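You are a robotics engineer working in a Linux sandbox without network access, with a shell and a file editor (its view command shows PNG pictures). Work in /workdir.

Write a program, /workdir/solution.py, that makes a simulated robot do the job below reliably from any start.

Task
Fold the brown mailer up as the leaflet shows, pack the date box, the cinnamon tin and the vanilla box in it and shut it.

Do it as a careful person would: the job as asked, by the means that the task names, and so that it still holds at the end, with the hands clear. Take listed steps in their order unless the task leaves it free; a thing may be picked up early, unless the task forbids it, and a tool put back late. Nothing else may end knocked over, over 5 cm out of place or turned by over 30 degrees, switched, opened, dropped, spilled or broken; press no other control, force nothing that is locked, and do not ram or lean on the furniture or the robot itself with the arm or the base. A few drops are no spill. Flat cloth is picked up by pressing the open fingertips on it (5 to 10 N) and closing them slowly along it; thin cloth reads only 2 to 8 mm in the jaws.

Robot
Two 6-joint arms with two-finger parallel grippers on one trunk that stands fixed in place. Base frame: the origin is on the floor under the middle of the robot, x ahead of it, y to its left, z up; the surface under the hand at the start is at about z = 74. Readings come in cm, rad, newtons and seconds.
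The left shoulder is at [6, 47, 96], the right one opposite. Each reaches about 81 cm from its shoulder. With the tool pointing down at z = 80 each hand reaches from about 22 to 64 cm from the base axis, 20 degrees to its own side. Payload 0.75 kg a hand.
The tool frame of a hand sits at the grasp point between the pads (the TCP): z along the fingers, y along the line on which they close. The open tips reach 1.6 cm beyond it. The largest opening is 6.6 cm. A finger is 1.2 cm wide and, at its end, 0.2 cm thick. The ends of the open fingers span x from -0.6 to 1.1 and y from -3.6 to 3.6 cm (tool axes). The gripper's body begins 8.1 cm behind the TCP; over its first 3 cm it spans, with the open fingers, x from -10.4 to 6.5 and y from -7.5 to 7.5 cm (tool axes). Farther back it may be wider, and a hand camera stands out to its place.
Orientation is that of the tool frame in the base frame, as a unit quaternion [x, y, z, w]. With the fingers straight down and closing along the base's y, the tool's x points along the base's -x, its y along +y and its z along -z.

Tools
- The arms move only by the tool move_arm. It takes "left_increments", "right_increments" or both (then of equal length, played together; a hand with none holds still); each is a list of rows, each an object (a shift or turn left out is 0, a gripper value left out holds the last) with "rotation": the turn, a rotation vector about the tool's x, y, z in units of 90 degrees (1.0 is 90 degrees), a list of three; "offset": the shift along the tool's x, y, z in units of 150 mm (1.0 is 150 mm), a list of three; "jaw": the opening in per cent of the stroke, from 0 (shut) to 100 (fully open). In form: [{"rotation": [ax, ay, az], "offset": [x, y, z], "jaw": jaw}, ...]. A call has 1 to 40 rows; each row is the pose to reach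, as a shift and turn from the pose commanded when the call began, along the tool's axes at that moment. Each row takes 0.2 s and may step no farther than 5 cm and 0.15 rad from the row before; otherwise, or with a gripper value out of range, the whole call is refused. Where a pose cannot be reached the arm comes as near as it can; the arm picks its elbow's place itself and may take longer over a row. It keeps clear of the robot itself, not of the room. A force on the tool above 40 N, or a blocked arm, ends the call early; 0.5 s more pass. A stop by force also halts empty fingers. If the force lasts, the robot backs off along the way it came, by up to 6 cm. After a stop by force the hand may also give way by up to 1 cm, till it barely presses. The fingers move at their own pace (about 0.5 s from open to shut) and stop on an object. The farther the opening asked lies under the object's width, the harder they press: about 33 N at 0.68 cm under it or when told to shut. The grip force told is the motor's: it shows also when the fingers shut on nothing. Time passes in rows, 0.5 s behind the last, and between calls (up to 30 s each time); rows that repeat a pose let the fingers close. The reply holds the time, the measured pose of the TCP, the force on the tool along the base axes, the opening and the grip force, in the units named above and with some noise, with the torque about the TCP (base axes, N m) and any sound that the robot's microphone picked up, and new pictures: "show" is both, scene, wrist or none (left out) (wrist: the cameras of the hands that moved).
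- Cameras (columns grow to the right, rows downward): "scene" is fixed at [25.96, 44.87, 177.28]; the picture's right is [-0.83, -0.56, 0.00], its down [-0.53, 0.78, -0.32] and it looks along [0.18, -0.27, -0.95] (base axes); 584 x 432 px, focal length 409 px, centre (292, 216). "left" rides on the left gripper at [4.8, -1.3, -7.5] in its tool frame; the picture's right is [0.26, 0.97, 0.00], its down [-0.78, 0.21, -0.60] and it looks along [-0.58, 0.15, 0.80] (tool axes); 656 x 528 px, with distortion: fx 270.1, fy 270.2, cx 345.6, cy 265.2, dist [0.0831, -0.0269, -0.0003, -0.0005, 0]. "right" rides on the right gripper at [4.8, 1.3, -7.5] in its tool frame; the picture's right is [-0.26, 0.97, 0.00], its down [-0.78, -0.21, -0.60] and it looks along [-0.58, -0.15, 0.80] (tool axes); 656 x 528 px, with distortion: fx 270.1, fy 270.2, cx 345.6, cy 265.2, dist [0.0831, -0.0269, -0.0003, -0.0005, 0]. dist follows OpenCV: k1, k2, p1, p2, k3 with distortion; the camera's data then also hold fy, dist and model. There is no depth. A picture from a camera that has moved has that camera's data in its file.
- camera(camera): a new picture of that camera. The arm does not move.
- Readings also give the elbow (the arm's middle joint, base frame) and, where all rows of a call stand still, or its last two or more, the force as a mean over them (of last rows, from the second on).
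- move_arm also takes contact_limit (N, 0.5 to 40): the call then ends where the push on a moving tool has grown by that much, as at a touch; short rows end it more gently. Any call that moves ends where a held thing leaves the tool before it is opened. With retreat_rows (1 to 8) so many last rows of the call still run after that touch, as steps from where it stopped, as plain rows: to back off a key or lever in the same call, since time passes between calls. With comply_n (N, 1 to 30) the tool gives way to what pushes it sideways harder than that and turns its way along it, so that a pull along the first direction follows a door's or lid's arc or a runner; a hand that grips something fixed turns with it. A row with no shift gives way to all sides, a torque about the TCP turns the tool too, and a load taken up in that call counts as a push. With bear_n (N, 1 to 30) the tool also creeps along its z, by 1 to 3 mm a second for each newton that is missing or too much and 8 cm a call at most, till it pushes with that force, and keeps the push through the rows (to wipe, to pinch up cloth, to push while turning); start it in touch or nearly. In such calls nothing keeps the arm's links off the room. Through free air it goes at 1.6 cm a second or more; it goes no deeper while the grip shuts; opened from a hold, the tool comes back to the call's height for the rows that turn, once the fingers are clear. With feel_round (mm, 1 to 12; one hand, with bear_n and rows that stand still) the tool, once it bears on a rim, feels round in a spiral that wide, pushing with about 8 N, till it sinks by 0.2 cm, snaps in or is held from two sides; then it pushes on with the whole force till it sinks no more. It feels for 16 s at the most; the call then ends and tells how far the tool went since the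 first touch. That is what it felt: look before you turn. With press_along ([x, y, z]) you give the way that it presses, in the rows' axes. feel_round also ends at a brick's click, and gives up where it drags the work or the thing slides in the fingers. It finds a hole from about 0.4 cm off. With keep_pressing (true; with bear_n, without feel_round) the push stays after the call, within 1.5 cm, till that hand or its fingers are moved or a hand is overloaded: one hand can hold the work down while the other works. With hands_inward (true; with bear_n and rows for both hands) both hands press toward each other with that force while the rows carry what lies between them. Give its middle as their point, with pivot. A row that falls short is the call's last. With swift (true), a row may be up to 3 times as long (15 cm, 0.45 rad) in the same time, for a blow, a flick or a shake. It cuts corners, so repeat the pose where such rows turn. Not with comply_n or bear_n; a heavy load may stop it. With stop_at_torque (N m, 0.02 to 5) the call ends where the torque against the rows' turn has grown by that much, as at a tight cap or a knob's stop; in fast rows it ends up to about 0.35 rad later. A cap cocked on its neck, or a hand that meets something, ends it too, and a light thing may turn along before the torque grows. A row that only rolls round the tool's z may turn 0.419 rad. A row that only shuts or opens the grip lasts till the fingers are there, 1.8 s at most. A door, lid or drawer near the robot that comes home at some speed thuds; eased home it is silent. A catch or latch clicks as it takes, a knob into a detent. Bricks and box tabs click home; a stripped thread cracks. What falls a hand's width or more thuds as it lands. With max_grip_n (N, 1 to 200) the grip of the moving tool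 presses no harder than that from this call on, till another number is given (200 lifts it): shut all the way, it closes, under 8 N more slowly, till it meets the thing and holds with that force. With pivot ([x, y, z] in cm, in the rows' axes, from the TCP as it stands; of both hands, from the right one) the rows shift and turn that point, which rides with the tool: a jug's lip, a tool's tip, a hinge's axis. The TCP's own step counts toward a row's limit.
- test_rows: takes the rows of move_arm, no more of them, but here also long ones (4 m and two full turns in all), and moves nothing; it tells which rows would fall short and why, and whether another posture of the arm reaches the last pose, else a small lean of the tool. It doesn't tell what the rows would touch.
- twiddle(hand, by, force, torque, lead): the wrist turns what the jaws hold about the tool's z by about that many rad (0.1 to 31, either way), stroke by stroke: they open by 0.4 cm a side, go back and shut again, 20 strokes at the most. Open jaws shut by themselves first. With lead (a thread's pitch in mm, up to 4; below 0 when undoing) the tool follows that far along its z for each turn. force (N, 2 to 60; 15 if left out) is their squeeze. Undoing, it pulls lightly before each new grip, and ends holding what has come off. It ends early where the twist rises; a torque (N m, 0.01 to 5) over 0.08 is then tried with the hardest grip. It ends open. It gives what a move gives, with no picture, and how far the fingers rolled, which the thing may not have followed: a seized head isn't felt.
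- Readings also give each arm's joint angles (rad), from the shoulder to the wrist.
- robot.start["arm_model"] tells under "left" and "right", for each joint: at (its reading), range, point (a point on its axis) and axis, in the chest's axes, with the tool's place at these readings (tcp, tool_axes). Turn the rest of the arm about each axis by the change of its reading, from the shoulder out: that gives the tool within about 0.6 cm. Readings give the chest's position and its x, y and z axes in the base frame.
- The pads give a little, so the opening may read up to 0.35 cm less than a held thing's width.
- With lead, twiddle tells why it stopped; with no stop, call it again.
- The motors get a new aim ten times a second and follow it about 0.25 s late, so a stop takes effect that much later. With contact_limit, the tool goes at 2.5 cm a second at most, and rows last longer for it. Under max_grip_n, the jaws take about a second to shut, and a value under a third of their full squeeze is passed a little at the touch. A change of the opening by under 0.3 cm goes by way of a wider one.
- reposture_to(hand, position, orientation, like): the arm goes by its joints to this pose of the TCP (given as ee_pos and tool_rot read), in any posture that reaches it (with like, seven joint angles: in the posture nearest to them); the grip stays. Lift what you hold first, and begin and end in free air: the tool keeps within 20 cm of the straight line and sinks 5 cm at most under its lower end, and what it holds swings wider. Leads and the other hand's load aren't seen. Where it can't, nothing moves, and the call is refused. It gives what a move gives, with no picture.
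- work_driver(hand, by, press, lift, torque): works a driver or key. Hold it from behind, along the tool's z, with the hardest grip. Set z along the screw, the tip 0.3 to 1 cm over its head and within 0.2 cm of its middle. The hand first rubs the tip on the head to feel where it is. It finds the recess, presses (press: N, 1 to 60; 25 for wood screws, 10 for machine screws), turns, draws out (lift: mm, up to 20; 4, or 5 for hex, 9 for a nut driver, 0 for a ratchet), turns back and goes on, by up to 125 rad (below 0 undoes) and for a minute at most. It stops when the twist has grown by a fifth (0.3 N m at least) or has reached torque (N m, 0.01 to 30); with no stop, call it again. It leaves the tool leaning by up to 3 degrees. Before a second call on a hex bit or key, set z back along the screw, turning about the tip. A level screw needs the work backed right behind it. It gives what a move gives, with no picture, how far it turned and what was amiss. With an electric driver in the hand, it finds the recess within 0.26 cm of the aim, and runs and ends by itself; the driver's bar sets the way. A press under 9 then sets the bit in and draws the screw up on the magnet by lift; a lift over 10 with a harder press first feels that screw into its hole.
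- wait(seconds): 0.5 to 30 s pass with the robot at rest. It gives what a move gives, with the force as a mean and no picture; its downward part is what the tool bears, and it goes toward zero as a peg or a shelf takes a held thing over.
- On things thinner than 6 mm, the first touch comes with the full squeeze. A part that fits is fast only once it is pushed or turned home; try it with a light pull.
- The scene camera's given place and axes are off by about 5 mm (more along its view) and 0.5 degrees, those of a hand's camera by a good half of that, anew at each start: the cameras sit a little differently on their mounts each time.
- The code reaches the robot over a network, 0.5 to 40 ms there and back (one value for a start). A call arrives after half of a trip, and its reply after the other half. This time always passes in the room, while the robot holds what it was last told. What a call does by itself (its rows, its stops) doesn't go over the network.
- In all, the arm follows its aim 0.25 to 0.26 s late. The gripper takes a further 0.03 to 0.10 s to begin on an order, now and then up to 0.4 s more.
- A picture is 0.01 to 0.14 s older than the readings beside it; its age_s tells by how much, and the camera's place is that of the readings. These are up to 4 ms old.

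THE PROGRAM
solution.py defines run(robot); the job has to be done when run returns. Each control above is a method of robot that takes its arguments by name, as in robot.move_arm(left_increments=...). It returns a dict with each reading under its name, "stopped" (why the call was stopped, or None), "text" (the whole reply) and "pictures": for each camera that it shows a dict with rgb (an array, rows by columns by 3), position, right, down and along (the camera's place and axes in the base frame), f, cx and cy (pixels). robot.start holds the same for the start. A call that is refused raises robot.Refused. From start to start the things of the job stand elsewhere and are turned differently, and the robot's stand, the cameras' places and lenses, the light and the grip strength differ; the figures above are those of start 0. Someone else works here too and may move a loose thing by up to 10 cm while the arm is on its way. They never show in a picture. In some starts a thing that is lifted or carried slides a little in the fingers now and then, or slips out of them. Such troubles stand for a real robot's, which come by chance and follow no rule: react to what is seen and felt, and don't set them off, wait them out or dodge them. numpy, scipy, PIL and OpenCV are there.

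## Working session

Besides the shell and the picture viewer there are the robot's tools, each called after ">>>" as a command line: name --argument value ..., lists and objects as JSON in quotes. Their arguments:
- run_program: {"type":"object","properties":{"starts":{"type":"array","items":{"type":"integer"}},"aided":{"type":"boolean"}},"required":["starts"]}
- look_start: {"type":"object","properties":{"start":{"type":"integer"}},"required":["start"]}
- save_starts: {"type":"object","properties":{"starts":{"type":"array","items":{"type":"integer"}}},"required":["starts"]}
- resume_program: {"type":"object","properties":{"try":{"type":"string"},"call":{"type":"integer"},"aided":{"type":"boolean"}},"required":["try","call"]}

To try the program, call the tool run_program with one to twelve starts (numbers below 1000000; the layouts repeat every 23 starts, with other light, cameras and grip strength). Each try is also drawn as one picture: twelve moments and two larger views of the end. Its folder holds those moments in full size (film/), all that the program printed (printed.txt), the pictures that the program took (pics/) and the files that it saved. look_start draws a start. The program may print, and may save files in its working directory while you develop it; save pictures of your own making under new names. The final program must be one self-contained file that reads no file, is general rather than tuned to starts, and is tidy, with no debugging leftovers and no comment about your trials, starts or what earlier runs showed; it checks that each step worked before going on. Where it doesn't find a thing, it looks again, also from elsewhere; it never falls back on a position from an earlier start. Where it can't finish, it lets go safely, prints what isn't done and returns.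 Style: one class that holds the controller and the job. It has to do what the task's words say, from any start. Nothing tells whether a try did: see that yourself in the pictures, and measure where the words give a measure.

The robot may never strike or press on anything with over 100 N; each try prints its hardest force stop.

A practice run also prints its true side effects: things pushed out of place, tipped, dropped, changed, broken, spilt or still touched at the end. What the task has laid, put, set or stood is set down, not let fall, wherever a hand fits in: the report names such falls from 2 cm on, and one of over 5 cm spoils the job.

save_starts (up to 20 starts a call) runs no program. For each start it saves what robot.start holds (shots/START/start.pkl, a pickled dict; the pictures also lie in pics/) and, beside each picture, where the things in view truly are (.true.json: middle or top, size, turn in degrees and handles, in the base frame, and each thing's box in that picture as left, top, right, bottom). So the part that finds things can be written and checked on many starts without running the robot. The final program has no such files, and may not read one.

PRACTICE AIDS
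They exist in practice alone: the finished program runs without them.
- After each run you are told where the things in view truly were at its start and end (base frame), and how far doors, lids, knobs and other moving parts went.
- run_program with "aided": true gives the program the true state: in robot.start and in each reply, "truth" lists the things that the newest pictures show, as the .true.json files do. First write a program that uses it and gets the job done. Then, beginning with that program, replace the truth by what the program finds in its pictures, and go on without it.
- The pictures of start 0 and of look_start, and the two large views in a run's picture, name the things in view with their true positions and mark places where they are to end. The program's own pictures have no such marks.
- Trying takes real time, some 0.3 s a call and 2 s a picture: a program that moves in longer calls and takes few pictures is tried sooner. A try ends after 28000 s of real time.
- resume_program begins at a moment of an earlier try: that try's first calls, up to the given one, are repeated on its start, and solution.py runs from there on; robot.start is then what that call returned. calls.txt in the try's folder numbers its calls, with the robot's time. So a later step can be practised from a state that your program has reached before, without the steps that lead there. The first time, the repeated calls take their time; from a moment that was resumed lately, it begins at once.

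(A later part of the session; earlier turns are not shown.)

```bash
cd /workdir; cat src/p0_head.py
```

```text
"""Folds a roll-end mailer from its flat blank, packs three goods in it and shuts it.

Lengths are in cm and poses are 4 x 4 matrices. The mailer's frame lies on the table under the middle of
its floor: u runs to its right, v toward its lid.
"""
import contextlib
import functools
import itertools
import re

import cv2
import numpy as np
from scipy.ndimage import map_coordinates
from scipy.optimize import least_squares
from scipy.spatial import ConvexHull, cKDTree
from scipy.spatial.distance import cdist
from scipy.spatial.transform import Rotation

HANDS = ("left", "right")
SIDE = {"left": -1, "right": 1}
OTHER = {"left": "right", "right": "left"}
TABLE = 74.0
STAND_FRONT, STAND_BOTTOM, STAND_TOP = 17.7, 77.1, 83.5
UP = np.array([0.0, 0.0, 1.0])

# The arm: links, joint ranges, stiffness (N m per rad) and friction (rad); sag and further friction
# grow with the lever (cm) that the hand's weight has on a joint.
UPPER_ARM, FOREARM, HAND_LENGTH = np.array([5.956, 0.0, 30.0]), 30.0, 19.97
LOW = np.array([-3.0, -1.77, 0.35, -3.0, -1.79, -3.0])
HIGH = np.array([3.0, 1.19, 3.05, 3.0, 2.15, 3.0])
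STIFFNESS = np.array([70.0, 240.0, 240.0, 60.0, 110.0, 50.0])
FRICTION = np.radians([0.22, 0.12, 0.26, 0.15, 0.08, 0.25])
SAG_PER_LEVER, FRICTION_PER_LEVER = np.radians(0.021), np.radians(0.008)
STROKE = 6.6
CREASE, UPRIGHT, LEANING, ROLL_AT = 176, 86, 74, -1.5
EAR, RAISED_EAR = "left back ear", 8
ATTEMPTS = 6
HANGING, ROCKED = (0, 4), (8, 4)
TIP = np.array([0.4, 0.0, 1.6])

# The outline of the open fingers' ends as the left hand's camera sees it, in the plane of the tips.
FINGER_OUTLINES = ([(-1.37, -3.78), (-0.12, -3.33), (0.92, -3.33), (0.59, -4.28)],
                   [(0.59, 4.53), (0.89, 3.28), (-0.12, 3.28), (-1.44, 4.16)])

# The goods in the order of stacking, with their sizes.
GOODS = {"date box": (10.5, 5.0, 1.7), "cinnamon tin": (8.0, 4.5, 1.6), "vanilla box": (15.0, 3.0, 1.6)}
BOARD, BASKET = 1.6, 6.5

# Where the mailer stands (x, y, heading) for each part of the work.
LIFTING, CREASING, ROCKING = (35, 25, -68), (41, 26.5, -109), (35.5, 23, -100)
FIRST_SIDE, SECOND_SIDE, PACKING = (38.5, 23, -90), (35, 18, 64), (33, 11, -5)
PRESS_SPOTS = {"right outer": (14, 0), "left outer": (-14, 0), "right inner": (21, 0), "left inner": (-21, 0),
               "floor": (0, -2), "front": (0, -9), "lid": (0, 20)}
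ASIDE = sorted(itertools.product((0, 2, -2, 4), (0, 1, -1.5, 2, 3, -3, 4, -4.5, 5, 6, 7.5), (0, -6, 6)),
               key=lambda aside: np.linalg.norm(aside * np.array([1.5, 1, 0.4])))
SLIPS = ((0, 0, 0), (0.7, 1.2, -4), (0.3, 1.2, 4))
BOWS = ((0, 0), (3, 0), (0, 4), (5, 5), (-4, 4), (0, 9), (8, 0), (6, 10))

# The blank: the right half of its outline, and its panels as parent, crease point, outward way and shape.
CARD = 0.3
HALF_OUTLINE = [(1.3, -13.45), (10, -13.45), (10.1, -13.3), (13.4, -13.15), (15.75, -11.7), (15.75, -6.65),
                (15.5, -6.45), (15.5, -6.15), (17.63, -6.15), (17.63, -5.85), (25.5, -5.55), (25.5, 5.55),
                (17.63, 5.85), (17.63, 6.15), (15.5, 6.15), (15.5, 6.45), (15.75, 6.65), (15.75, 11.7),
                (13.4, 13.15), (10, 13.35), (9.3, 13.6), (10.5, 13.9), (12, 14.8), (14, 16.7), (15.65, 18.9),
                (15.65, 22.5), (9.3, 24.8), (9.3, 25.39), (8.8, 25.39), (8.8, 30.4), (8.3, 31.65), (7, 32.2),
                (0, 32.2)]
PANELS = {
    "floor": (None, (0, 0), (1, 0), [(-10.32, -6.15), (10.32, -6.15), (10.32, 6.15), (-10.32, 6.15)]),
    "front": ("floor", (0, -6.15), (0, -1), [(-10, -13.45), (10, -13.45), (10, -6.15), (-10, -6.15)]),
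    "back": ("floor", (0, 6.15), (0, 1), [(-10, 6.15), (10, 6.15), (10, 13.48), (-10, 13.48)]),
    "lid": ("back", (0, 13.48), (0, 1), [(-9.3, 13.48), (9.3, 13.48), (9.3, 25.39), (-9.3, 25.39)]),
    "flap": ("lid", (0, 25.39), (0, 1), [(-8.8, 25.39), (8.8, 25.39), (8.8, 30.4), (8.3, 31.65), (7, 32.2),
                                         (-7, 32.2), (-8.3, 31.65), (-8.8, 30.4)]),
}
SIDE_PANELS = {
    "front ear": ("front", 10.0, [(10, -13.3), (13.4, -13.15), (15.75, -11.7), (15.75, -6.5), (10, -6.45)]),
    "back ear": ("back", 10.0, [(10, 6.45), (15.75, 6.5), (15.75, 11.7), (13.4, 13.15), (10, 13.3)]),
    "outer": ("floor", 10.32, [(10.32, -6.15), (17.63, -6.15), (17.63, 6.15), (10.32, 6.15)]),
    "top": ("outer", 17.63, [(17.63, -5.85), (18.31, -5.85), (18.31, 5.85), (17.63, 5.85)]),
    "inner": ("top", 18.31, [(18.31, -5.85), (25.5, -5.55), (25.5, 5.55), (18.31, 5.85)]),
    "wing": ("lid", 9.17, [(9.17, 13.6), (10.5, 13.9), (12, 14.8), (14, 16.7), (15.65, 18.9), (15.65, 22.5),
                           (9.17, 24.8)]),
}
PANELS.update({
    f"{side} {name}": (f"{side} {parent}" if parent in SIDE_PANELS else parent, (sign * crease, 0), (sign, 0),
                       [(sign * u, v) for u, v in shape[::sign]])
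    for side, sign in SIDE.items() for name, (parent, crease, shape) in SIDE_PANELS.items()})


def require(condition, otherwise):
    if not condition:
        raise RuntimeError(otherwise)


def unit(vector):
    vector = np.asarray(vector, float)
    return vector / np.linalg.norm(vector, axis=-1, keepdims=True)


def pose(rotation=np.eye(3), position=(0, 0, 0)):
    matrix = np.eye(4)
    matrix[:3, :3], matrix[:3, 3] = rotation, position
    return matrix


def turn(axis, degrees, point=(0, 0, 0)):
    """The turn about an axis through a point."""
    rotation = cv2.Rodrigues(unit(axis) * np.radians(degrees))[0]
    return pose(rotation, point - rotation @ point)


def shift(vector):
    return pose(position=vector)


def nudge(six):
    """The pose given by three shifts and a rotation vector."""
    return pose(cv2.Rodrigues(np.array(six[3:], float))[0], six[:3])


def on_table(x, y, yaw):
    return nudge(np.array([x, y, TABLE, 0, 0, yaw]))


def footing(frame):
    """The x, y and heading (rad) of a pose."""
    return np.array([*frame[:2, 3], np.arctan2(frame[1, 0], frame[0, 0])])


def place(frame, points):
    return np.asarray(points, float) @ frame[:3, :3].T + frame[:3, 3]


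def rocked(box, angle):
    """The mailer's pose when it is rocked back about its back crease."""
    return box @ turn((1, 0, 0), -angle, (0, 6.15, 0))


def tool(point, heading, tilt, roll=0.0, tip=TIP):
    """The tool pose with `tip` at `point`: the fingers point `tilt` degrees from straight down toward
    `heading`; without roll they close level, and the camera is on the side that the hand leans to."""
    frame = turn(UP, heading) @ turn((0, 1, 0), 180 - tilt) @ turn(UP, roll)
    return shift(point) @ frame @ shift(-np.asarray(tip))


def between(start, end, step=2.5, angle=0.1):
    """Evenly spaced poses after `start` up to `end`."""
    spin = Rotation.from_matrix(start[:3, :3].T @ end[:3, :3]).as_rotvec()
    way = end[:3, 3] - start[:3, 3]
    count = int(max(np.linalg.norm(way) / step, np.linalg.norm(spin) / angle)) + 1
    return [pose(start[:3, :3] @ Rotation.from_rotvec(spin * part).as_matrix(), start[:3, 3] + way * part)
            for part in np.arange(1, count + 1) / count]


def about_z(angle):
    cos, sin = np.cos(angle), np.sin(angle)
    return np.array([[cos, -sin, 0], [sin, cos, 0], [0, 0, 1]])


def about_y(angle):
    cos, sin = np.cos(angle), np.sin(angle)
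    return np.array([[cos, 0, sin], [0, 1, 0], [-sin, 0, cos]])


def along_edges(corners, step, shortest=1.0):
    """Points along a counter-clockwise line of corners, with the outward normals there."""
    points, normals = [], []
    for a, b in zip(np.array(corners[:-1], float), np.array(corners[1:], float)):
        length = np.linalg.norm(b - a)
        if length >= shortest:
            count = max(round(length / step), 1)
            points += [a + (b - a) * (k + 1) / (count + 1) for k in range(count)]
            normals += [np.array([b[1] - a[1], a[0] - b[0]]) / length] * count
    return np.c_[points, np.zeros(len(points))], np.c_[normals, np.zeros(len(points))]


@functools.lru_cache(4096)
def hinge(crease, way, degrees):
    return turn((way[1], -way[0], 0), degrees, (*crease, CARD / 2))


def crease_range(name):
    """The angles between which a crease may come to stand."""
    return (-60, 135) if name.endswith(("ear", "wing")) else (-9, 115)


def side_creases(side):
    return [f"{side} {name}" for name in ("outer", "top", "inner")]


def panel_frames(folds):
    """Where each panel of the flat blank goes when the creases stand at these angles (degrees)."""
    frames = {None: np.eye(4)}
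    for name, (parent, crease, way, _) in PANELS.items():
        frames[name] = frames[parent] @ hinge(crease, way, folds.get(name, 0.0))
    return frames


def scatter(shape, step=1.3):
    """Points on the rim and all over the face of a flat panel."""
    rim = along_edges(shape + shape[:1], step, 0.1)[0][:, :2]
    grid = np.mgrid[-27:27:step, -15:33:step].reshape(2, -1).T
    face = [point for point in grid if cv2.pointPolygonTest(np.float32(shape), tuple(point), False) > 0]
    points = np.vstack([shape, rim, *face])
    return np.c_[points, np.full(len(points), CARD / 2)]


PANEL_CORNERS = {name: np.c_[panel[3], np.full(len(panel[3]), CARD / 2)] for name, panel in PANELS.items()}
PANEL_POINTS = {name: scatter(panel[3]) for name, panel in PANELS.items()}
PANEL_RIMS = {name: ConvexHull(panel[3]).equations for name, panel in PANELS.items()}


def apart(first, second):
    """How far the floor's corners lie apart between two poses of the mailer."""
    return np.linalg.norm(place(first - second, PANEL_CORNERS["floor"]), axis=1).max()


def over_panel(name, points, margin=0.0):
    """Which points of the blank's drawing lie over a panel."""
    return (points[..., :2] @ PANEL_RIMS[name][:, :2].T + PANEL_RIMS[name][:, 2]).max(-1) < margin


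def solid(near, far, slices=4):
    """A tapered box between two rectangles (z, x from, x to, y from, y to): points in it, and its planes."""
    points = np.array([(x, y, z) for z, x0, x1, y0, y1 in np.linspace(near, far, slices)
                       for x in np.linspace(x0, x1, 3) for y in np.linspace(y0, y1, 3)])
    return points, np.unique(ConvexHull(points).equations.round(6), axis=0)


# One half of the hand in the tool's frame: a finger (from its pad), the rail, two cameras and the motor.
FINGER, FINE_FINGER = (solid((1.6, -0.12, 0.92, 0, 0.15), (-8.1, -2.2, 2.6, 0, 4.2), slices) for slices in (4, 50))
PALM = [solid((-8.1, -2, 2, -1, 7.5), (-10.5, -2, 2, -1, 7.5)),
        solid((-7, 3.5, 6.5, -1, 3), (-10, 1, 6.5, -1, 3)),
        solid((-9, -10.4, -4.5, -1, 2.5), (-14.5, -10.4, -1, -1, 2.5)),
        solid((-10.5, -3.3, 3.3, -1, 3.3), (-23, -3.5, 3.5, -1, 3.5))]
ARM_RADIUS, BODY_RADIUS = 4.5, 11.5
NOTHING = np.zeros((0, 4))


def balls(points, radius=0.0):
    return np.c_[points, np.full(len(points), radius)]


def good_points(name):
    """Points on a good's foot and top."""
    return np.mgrid[-0.5:0.5:7j, -0.5:0.5:3j, 0:2].reshape(3, -1).T * GOODS[name]


def project(view, points):
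    """Pixels of points in a view: a picture with its camera's pose under "pose"."""
    local = (np.asarray(points, float) - view["pose"][:3, 3]) @ view["pose"][:3, :3]
    x, y = np.moveaxis(local[..., :2] / np.maximum(local[..., 2:], 1e-3), -1, 0)
    k1, k2 = view.get("dist", (0, 0))[:2]
    square = np.minimum(x * x + y * y, 3.0)
    scale = 1 + k1 * square + k2 * square ** 2
    return np.stack([view["f"] * x * scale + view["cx"], view.get("fy", view["f"]) * y * scale + view["cy"]], -1)


def sample(image, pixels, order=1):
    return map_coordinates(image, [pixels[..., 1], pixels[..., 0]], order=order, output=np.float32)
```

```bash
cd /workdir; cat src/p6_work.py; cat dev/t30.py; cat dev/w.py
```

```text
    # ------------------------------------------------------------------------------ pinching and pushing

    def pinch_plans(self, name, spots, headings, then=(), opening=5.0, rolls=(90, -90)):
        """Ways to take a panel that stands free between the fingers, and then to take it through states."""
        for heading, spot, roll in itertools.product(headings, spots, rolls):
            pinch = self.pinch_pose(spot, heading, roll)
            there = self.panel(name) @ pinch
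            steps = [(there @ shift((0, 0, -back)), opening, {}) for back in (7, 3.5, 0)]
            yield {"steps": steps + self.held_steps(name, pinch, [{}, *then]), "touch": self.neighbours(name)}

    def neighbours(self, name):
        """A panel and those that go on from it in its plane."""
        return [name] + [other for other, (parent, *_) in PANELS.items() if parent == name and abs(self.folds[other]) < 30
                         or other == PANELS[name][0] and abs(self.folds[name]) < 30]

    def holding_steps(self, hand, name, states):
        """The steps that take the panel which a hand holds through states."""
        return self.held_steps(name, np.linalg.inv(self.panel(name)) @ self.aimed(hand), states)

    def against(self, name, state, frame, jaw, face=-1):
        """The tool's pose, shifted till the fingers just touch a panel's outer face (or, with 1, its inner one)."""
        panel, half = self.panel(name, state), FINE_FINGER[0] + (0, jaw / 2, 0)
        points = place(np.linalg.inv(panel) @ frame, np.vstack([half, half * (1, -1, 1)]))
        gap = (face * (points[over_panel(name, points), 2] - CARD / 2)).min(initial=9) - CARD / 2
        return shift(-face * gap * panel[:3, 2]) @ frame

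    def push_plans(self, name, spots, states, facings, force, off=1.5, also=(), jaw=0):
        """Ways to take a panel through states with the fingertips on its outer face, on one spot or on one for each
        state. Facings are the tool's heading, tilt and roll in the mailer's frame, evenly spread over the states."""
        states = [dict(state, push=force * (k > 0) * self.panel(name, state)[:3, 2]) for k, state in enumerate(states)]
        spots = np.broadcast_to(spots, (len(states), 2))
        for course in facings:
            course = [np.interp(np.linspace(0, 1, len(states)), np.linspace(0, 1, len(part)), part) for part in zip(*course)]
            frames = [pose((self.box @ tool((0, 0, 0), *facing))[:3, :3], place(self.panel(name, state), (*spot, 0)))
                      for state, spot, *facing in zip(states, spots, *course)]
            steps = [(self.against(name, state, frame @ shift(-TIP), jaw), jaw, state) for frame, state in zip(frames, states)]
            near = shift(-off * self.panel(name, states[0])[:3, 2]) @ steps[0][0]
            yield {"steps": [(near @ shift((0, 0, -5)), jaw, {}), (near, jaw, {})] + steps, "touch": [name, *also]}

    def ear_push_plans(self, side, wall):
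        """Ways to push an ear in, well past a right angle, with the hand's camera turned away from the wing. On the
        back ear the fingers begin low down, or they would push the wall over and the ear would dig into the side."""
        ear, sign = f"{side} {wall} ear", 1 if wall == "back" else -1
        inward, toward = 90 + 90 * SIDE[side], -SIDE[side] * sign
        tilts, last, roll, lowest = ((45, 54), 30, 180, 8.3) if sign > 0 else ((35, 35), 15, -90 * SIDE[side], 10.2)
        facings = [((inward + toward * first, tilts[0], roll), (inward + toward * last, tilts[1], roll))
                   for first in (-10, 3, 14, 25)]
        angles = np.linspace(self.folds[ear], 149, 9)
        spots = [(14.6 * SIDE[side], sign * np.interp(angle, (40, 130), (lowest, 10.2))) for angle in angles]
        return self.push_plans(ear, spots, [{ear: angle} for angle in angles], facings, 2.0)

    def righting_plans(self):
        """Ways to push the back wall up by the lid, in small steps."""
        states = [{"back": angle} for angle in np.arange(min(self.folds["back"], UPRIGHT) - 3, UPRIGHT + 3, 1.5)]
        facings = [[facing] for facing in itertools.product((-40, -25, -15), (50, 35), (90, 180))]
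        return self.push_plans("lid", (-8.2, 16), states, facings, 1.0, also=["left wing", "back"])

    def roll_plans(self, side):
        """Ways to stand a side's outer wall up, to roll its inner wall over and to squeeze the two together.
        The leading finger does both; if the side is curled already, the trailing finger raises it."""
        sign, (outer, top, inner) = SIDE[side], side_creases(side)
        rolled = min((self.folds[top] + self.folds[inner]) / 2, 60)
        curled = rolled > 25
        states = [{outer: angle, top: rolled, inner: rolled} for angle in np.linspace(self.folds[outer], 90, 5)]
        states += [{outer: 90, top: angle, inner: angle} for angle in (*np.linspace(rolled, 70, 8)[1:], 80, 90)]
        touch = [outer, top, inner, f"{side} front ear", f"{side} back ear"]
        for skew in (12, 16, 9):
            steps = []
            for k, state in enumerate(states):
                wall, flap = self.panel(outer, state), self.panel(inner, state)
                facing = wall @ self.pinch_pose((0, 0), 90 + sign * (90 - skew), -90)
                leading = np.sign(facing[:3, 1] @ wall[:3, 2]) / 2
                spot = place(flap, (22.8 * sign, ROLL_AT, 0))
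                height, _, across = place(np.linalg.inv(wall), spot)
                spare = 0.2 if curled else np.interp(state[top], (45, 55, 80), (9, 1.5, 0))
                jaw = min(STROKE * min(k / 4 + curled, 1), across + spare)
                frame = pose(facing[:3, :3], spot) @ shift(-TIP - (0, leading * jaw, 0))
                if curled and (k < 5 or abs(height) > 16.6):
                    jaw, leaning = 5.2, turn(wall[:3, 1], 15 * sign) @ facing
                    frame = pose(leaning[:3, :3], place(wall, (16.2 * sign, ROLL_AT, 0))) @ shift((0, leading * jaw, 0) - TIP)
                elif state[top] < 30:
                    frame = self.against(inner, state, frame, jaw)
                steps.append((frame, jaw, dict(state, push=2.5 * (state[top] < 70 and not curled) * flap[:3, 2])))
            near = shift(-(0.8 * self.panel(outer) if curled else 1.5 * self.panel(inner))[:3, 2]) @ steps[0][0]
            yield {"steps": [(frame, steps[0][1], {}) for frame in (near @ shift((0, 0, -5)), near)] + steps,
                   "touch": touch, "avoid": [name for name in PANELS if name not in touch + self.moved_by(["lid"])],
                   "later": [self.straddling(side, steps[-1][0], 3.6, 0.9, lean) for lean in (4, -17)]}

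    def straddling(self, side, upright, height, gap, lean=0):
        """The tool's pose, leaning from an upright one, with a side wall between fingers that are this far apart."""
        sign, foot = SIDE[side], place(self.box, (10.47 * SIDE[side], ROLL_AT, height))
        inward = -sign * np.sign(upright[:3, 1] @ self.box[:3, 0])
        return turn(self.box[:3, 1], sign * lean, foot) @ pose(upright[:3, :3], foot) @ shift((0, inward * gap / 2, 0) - TIP)

    def flap_plans(self, side):
        """Ways to scoop up a side's flap and to raise it."""
        sign, outer, inner = SIDE[side], f"{side} outer", f"{side} inner"
        for angle, entry, roll in itertools.product((45, 55), (0, 15, -15), (90, -90)):
            pinch = self.pinch_pose((22.5 * sign, -2.5), 90 + 90 * sign + entry, roll)
            under = shift((STROKE - CARD) / 2 * UP) @ pinch
            steps = self.scoop_steps(inner, pinch, 3.0, {outer: angle})[:3]
            tip = TIP - (0, np.sign(steps[0][0][2, 1]) * STROKE / 2, 0)
            for raised in np.arange(5, 86, 10):
                frame = self.panel(inner, {outer: max(raised, angle)}) @ under
                spot = place(self.panel(inner, {outer: raised}), (sign * np.interp(raised, (0, angle), (24.3, 22.5)), -2.5, 0))
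                steps.append((pose(frame[:3, :3], spot) @ shift(-tip), STROKE, {outer: raised}))
            yield {"steps": steps, "touch": [outer, f"{side} top", inner]}

    @staticmethod
    def creased(angle):
        """The back wall folded forward, with its ears bent out of the side walls' way."""
        ears = np.interp(angle, (100, 150), (0, -55))
        return {"back": angle, "left back ear": ears, "right back ear": ears}

    def ramp_plans(self):
        """Ways to hold the right fingers where the right back ear comes down on them and is bent back."""
        ear, last = "right back ear", self.creased(CREASE)
        for tilt, heading, roll in itertools.product((60, 55, 64), (180, 165, 195), (180, 0)):
            facing = self.box @ tool((0, 0, 0), heading, tilt, roll)
            frame = pose(facing[:3, :3], place(self.panel(ear, last), (13.3, 10.4, CARD))) @ shift(-TIP)
            frame = self.against(ear, last, frame, 0, 1)
            steps = [(frame, 0, self.creased(angle)) for angle in np.linspace(90, CREASE, 12)]
            yield {"steps": [(frame @ shift((0, 0, -6)), 0, {})] + steps, "touch": [ear, "right outer"]}

    def wall_plans(self, side):
        """Ways to take a side's double wall between the fingers, from above."""
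        for roll, tilt in itertools.product((180, 0) if side == "right" else (180,), (0, 8, -8, 16)):
            grip = self.box @ tool((9.98 * SIDE[side], -1, 3.6), 90, tilt, roll)
            yield {"steps": [(grip @ shift((0, 0, -back)), jaw, {}) for back, jaw in ((8.5, 4), (4.5, 4), (0, 4), (0, 0))],
                   "touch": [f"{side} {name}" for name in SIDE_PANELS if name != "wing"]}

    def berths(self, name):
        """Where a good's foot may be set down in the mailer. The hand fits in only with its fingers closing along
        the mailer, so the wide goods lie across; the long one lies along on top, and is leaned to get it there."""
        length, width, _ = GOODS[name]
        height = CARD + sum(GOODS[other][2] for other in self.packed)
        if length < 11:
            spots = [shift((0, 0.3 + part * (11.2 - length), height)) @ turn(UP, 90) for part in (0, -0.2, -0.45, 0.2)]
        else:
            spots = [shift((u, v, height)) @ turn((1, 0, 0), 20, (0, -width / 2, 0)) for u in (0, 0.5, -0.5) for v in (0, -0.5, 0.5)]
        return [self.box @ spot @ turn(UP, flip) for spot in spots for flip in (0, 180)]

    def setting_plans(self, name, in_hand):
        """Ways to set a good down in the mailer, given its pose in the tool's frame."""
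        for berth in self.berths(name):
            setting = berth @ np.linalg.inv(in_hand)
            over = shift((TABLE + 10 - berth[2, 3]) * UP) @ setting
            way = shift(-7 * self.box[:3, 1]) @ over, over, shift(UP) @ setting, setting
            yield {"steps": [(frame, GOODS[name][1] + 0.6, {}) for frame in way]}

    def taking_plans(self, name):
        """Ways to take a good from where it lies, in a grip with which it can be set down in the mailer."""
        length, width, _ = GOODS[name]
        for tilt, ahead in ((25, 0.9), (25, 0), (30, 0.9), (20, 0)) if length < 11 else ((0, 0), (12, 0), (24, 0)):
            grip = tool((ahead, 0, 0.55), 0, tilt, 180)
            if next(self.vetted("right", self.setting_plans(name, np.linalg.inv(grip)), margin=0.1), None):
                for flip in (0, 180):
                    taking = self.goods[name] @ turn(UP, flip) @ grip
                    yield {"steps": [(shift(rise * UP) @ taking, min(width + 2.4, STROKE), {}) for rise in (8.5, 2.5, 0)],
                           "in hand": np.linalg.inv(grip)}

    def closing_states(self):
        """The lid is pushed a little and the flap is bent in; then the lid comes down, with the flap well behind the
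        front wall. A lid that has been down before is pushed farther, or it would not back the flap."""
        lids = (*np.linspace(np.interp(self.folds["lid"], (0, 25, 35), (7, 40, 49)), 50, 7), 55, 60, 66, 74, 82, 90)
        flaps = np.interp(lids, (7, 50, 58, 66, 74, 90), (106, 124, 124, 114, 106, 90))
        bending = np.linspace((lids[0], self.folds["flap"]), (lids[0], flaps[0]), 5)[:-1]
        return [{"lid": lid, "flap": flap} for lid, flap in (*bending, *zip(lids, flaps))]

    def lid_plans(self, states):
        """Ways to push the lid down through states."""
        first = 70 - 0.5 * max(states[0]["lid"] - 7, 0)
        facings = [((heading, first, roll), (heading, 20, roll)) for heading in (-90, -80, -100) for roll in (180, 0)]
        return self.push_plans("lid", (0, 22.5), states, facings, 2.0, 2.5, also=["flap"], jaw=5)

    def tuck_plans(self, states):
        """Ways to bend the flap down with a level finger laid over its edge, to keep it bent with the fingertip and to
        guide it down behind the front wall."""
        slopes = np.radians([min(state["lid"] + state["flap"], 100) for state in states])
        spots = np.c_[np.zeros(14), 32.2 - 2.1 * np.sin(slopes) + 0.8 * np.cos(slopes) - np.r_[np.zeros(12), 0.5, 1.1]]
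        tilts = np.interp([state["lid"] for state in states], (7, 36), (88, 72))
        for heading, roll, less in itertools.product((85, 70), (0, 180), (0, 8)):
            facings = np.c_[np.full(14, heading), tilts - less, np.full(14, roll)]
            yield from self.push_plans("flap", spots, states, [facings], 2.0)

    def squaring_plans(self):
        """Ways to push the front wall upright from outside."""
        facings = [[facing] for facing in itertools.product((90, 70), (60, 50, 70), (0, 180))]
        states = [{"front": angle} for angle in (82, 87, 91)]
        return self.push_plans("front", (3, -11.8), states, facings, 3.0, also=["lid", "flap"])
from lib import *
import cv2
def get(run,n):
    d=pickle.load(open(f'{run}/v{n:03d}.pkl','rb')); v=d['view']; m=load(sorted(glob.glob(run+'/ck_*.pkl'))[0])
    v['log']=np.log(cv2.GaussianBlur(v['rgb'].astype(np.float32),(0,0),0.7)+4); m.box=d['box']; m.folds=dict(d['folds']); m.held=d['held']
    return m,v,d
if __name__=='__main__':
  R='../runs/067_start28'
  for n,dv0,lids,flaps in ((444,0.6,range(-4,9,1),range(36,56,2)),(476,2.4,range(15,42,2),range(56,90,3)),(511,-0.1,range(48,70,2),range(28,52,3))):
    m,v,d=get(R,n); cu=m.cues(v); res=[]; t0=time.time()
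    for dv in np.arange(-0.6,3.1,0.2) if n==476 else np.arange(-1,1.3,0.15):
        b=m.box@shift((0,dv,0))
        res.append(max((m.likeness(v,cu,b,dict(m.folds,lid=l,flap=f)),round(dv,2),l,f) for l in lids for f in flaps))
    print(n,'true dv',dv0,' '.join('%.2f:%d(%d,%d)'%(r[1],r[0],r[2],r[3]) for r in res),time.time()-t0)
from lib import *
from multiprocessing import Pool
def f(i): walk(i,int(sys.argv[2]) if len(sys.argv)>2 else 99)
if __name__=='__main__':
    with Pool(2) as p: p.map(f,eval(sys.argv[1]),1)
```

```bash
cd /workdir/dev; (OMP_NUM_THREADS=1 timeout 570 python3 w.py "[0,1,2,3,4,5,6,7,8,9,10,11]" > w_a.txt 2>&1 &); ls ../runs/079_start88 | head -50; tail -30 ../runs/079_start88/log.txt | cut -c1-200
```

```text
calls.txt
ck_f385.pkl
ck_f394.pkl
ck_f403.pkl
ck_f412.pkl
ck_f421.pkl
ck_s1.pkl
ck_s2.pkl
ck_s3.pkl
ck_s4.pkl
ck_s5.pkl
ck_s6.pkl
ck_s7.pkl
film
film.png
log.pkl
log.txt
pics
printed.txt
solution.py
v009.pkl
v013.pkl
v017.pkl
v023.pkl
v026.pkl
v029.pkl
v033.pkl
v039.pkl
v041.pkl
v043.pkl
v046.pkl
v049.pkl
v052.pkl
v056.pkl
v059.pkl
v060.pkl
v061.pkl
v065.pkl
v071.pkl
v091.pkl
v105.pkl
v122.pkl
v130.pkl
v135.pkl
v145.pkl
v150.pkl
v154.pkl
v156.pkl
v169.pkl
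v171.pkl
   [325] fold_wing (34.6 17.8 65) moved [0. 0. 0.] [0. 0. 0.] 
== ck s5 call 325 t=646
   [330] begin (34.6 17.8 65) moved [0. 0. 0.] [0. 0. 0.] 
   [334] hold_front (34.6 18.0 64) moved [0.2 0.  0. ] [ 0.  0. -1.]   ERR [ 0.  -0.4  0. ] [ 0.  0. -1.] 
   [335] fold_wing (34.6 18.0 64) moved [0. 0. 0.] [0. 0. 0.] Lwing=0  ERR [ 0.  -0.4  0. ] [ 0.  0. -1.] 
   [347] fold_wing (34.5 18.0 64) moved [-0.1  0.1  0. ] [0. 0. 0.] Lwing=88
== ck s6 call 347 t=697
   [349] hold_front (34.5 18.0 64) moved [0. 0. 0.] [0. 0. 0.] 
   [357] bring_to (33.0 10.6 -3) moved [ 0.  -0.4  0. ] [0. 0. 2.] 
   [362] take date box seen [0.4 0.2] r tip [ 13.2 -16.7  10.8] err [-0.2  0.3  0.2] F [-2.1 -2.8  0.2] w 6.59
   [365] gripped r tip [ 13.  -17.1   2. ] err [-0.1 -0.  -0.1] F [-1.4 -1.6  4.5] w 4.91
   [374] slid 0.30 r tip [ 0.   1.1 10.6] err [ 0.  -0.1  0. ] F [-2.  -6.  -0.4] w 4.91
   [376] down r tip [-0.3  0.7  0.7] err [-0.3 -0.2 -0.2] F [-2.5 -4.1 -0.5] w 4.91
   [379] packed at [-0.3  0.1  1.6] r tip [ 0.   1.  10.3] err [ 0.   0.1 -0.3] F [ 0.2  1.2 -1.1] w 5.59
   [384] pack (32.9 10.6 -3) moved [-0.1  0.   0. ] [0. 0. 0.] 
== ck s7 call 384 t=752
!! [385] t=752 the cinnamon tin packed: the cinnamon tin is not to be seen (pack>take)
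== ck f385 call 385 t=752
   [392] recover (32.9 10.8 -3) moved [0.  0.2 0. ] [0. 0. 0.] lid=1 Lwing=89 Rwing=98
!! [394] t=763 the cinnamon tin packed: the cinnamon tin is not to be seen (pack>take)
== ck f394 call 394 t=763
   [401] recover (32.9 10.8 -3) moved [0. 0. 0.] [0. 0. 0.] lid=1 Lwing=90 Rwing=98
!! [403] t=778 the cinnamon tin packed: the cinnamon tin is not to be seen (pack>take)
== ck f403 call 403 t=778
   [410] recover (32.9 10.8 -3) moved [0. 0. 0.] [0. 0. 0.] lid=1 Lwing=89 Rwing=98
!! [412] t=792 the cinnamon tin packed: the cinnamon tin is not to be seen (pack>take)
== ck f412 call 412 t=792
   [419] recover (32.9 10.8 -3) moved [0. 0. 0.] [0. 0. 0.] lid=1 Lwing=90 Rwing=98
!! [421] t=807 the cinnamon tin packed: the cinnamon tin is not to be seen (pack>take)
== ck f421 call 421 t=807
```

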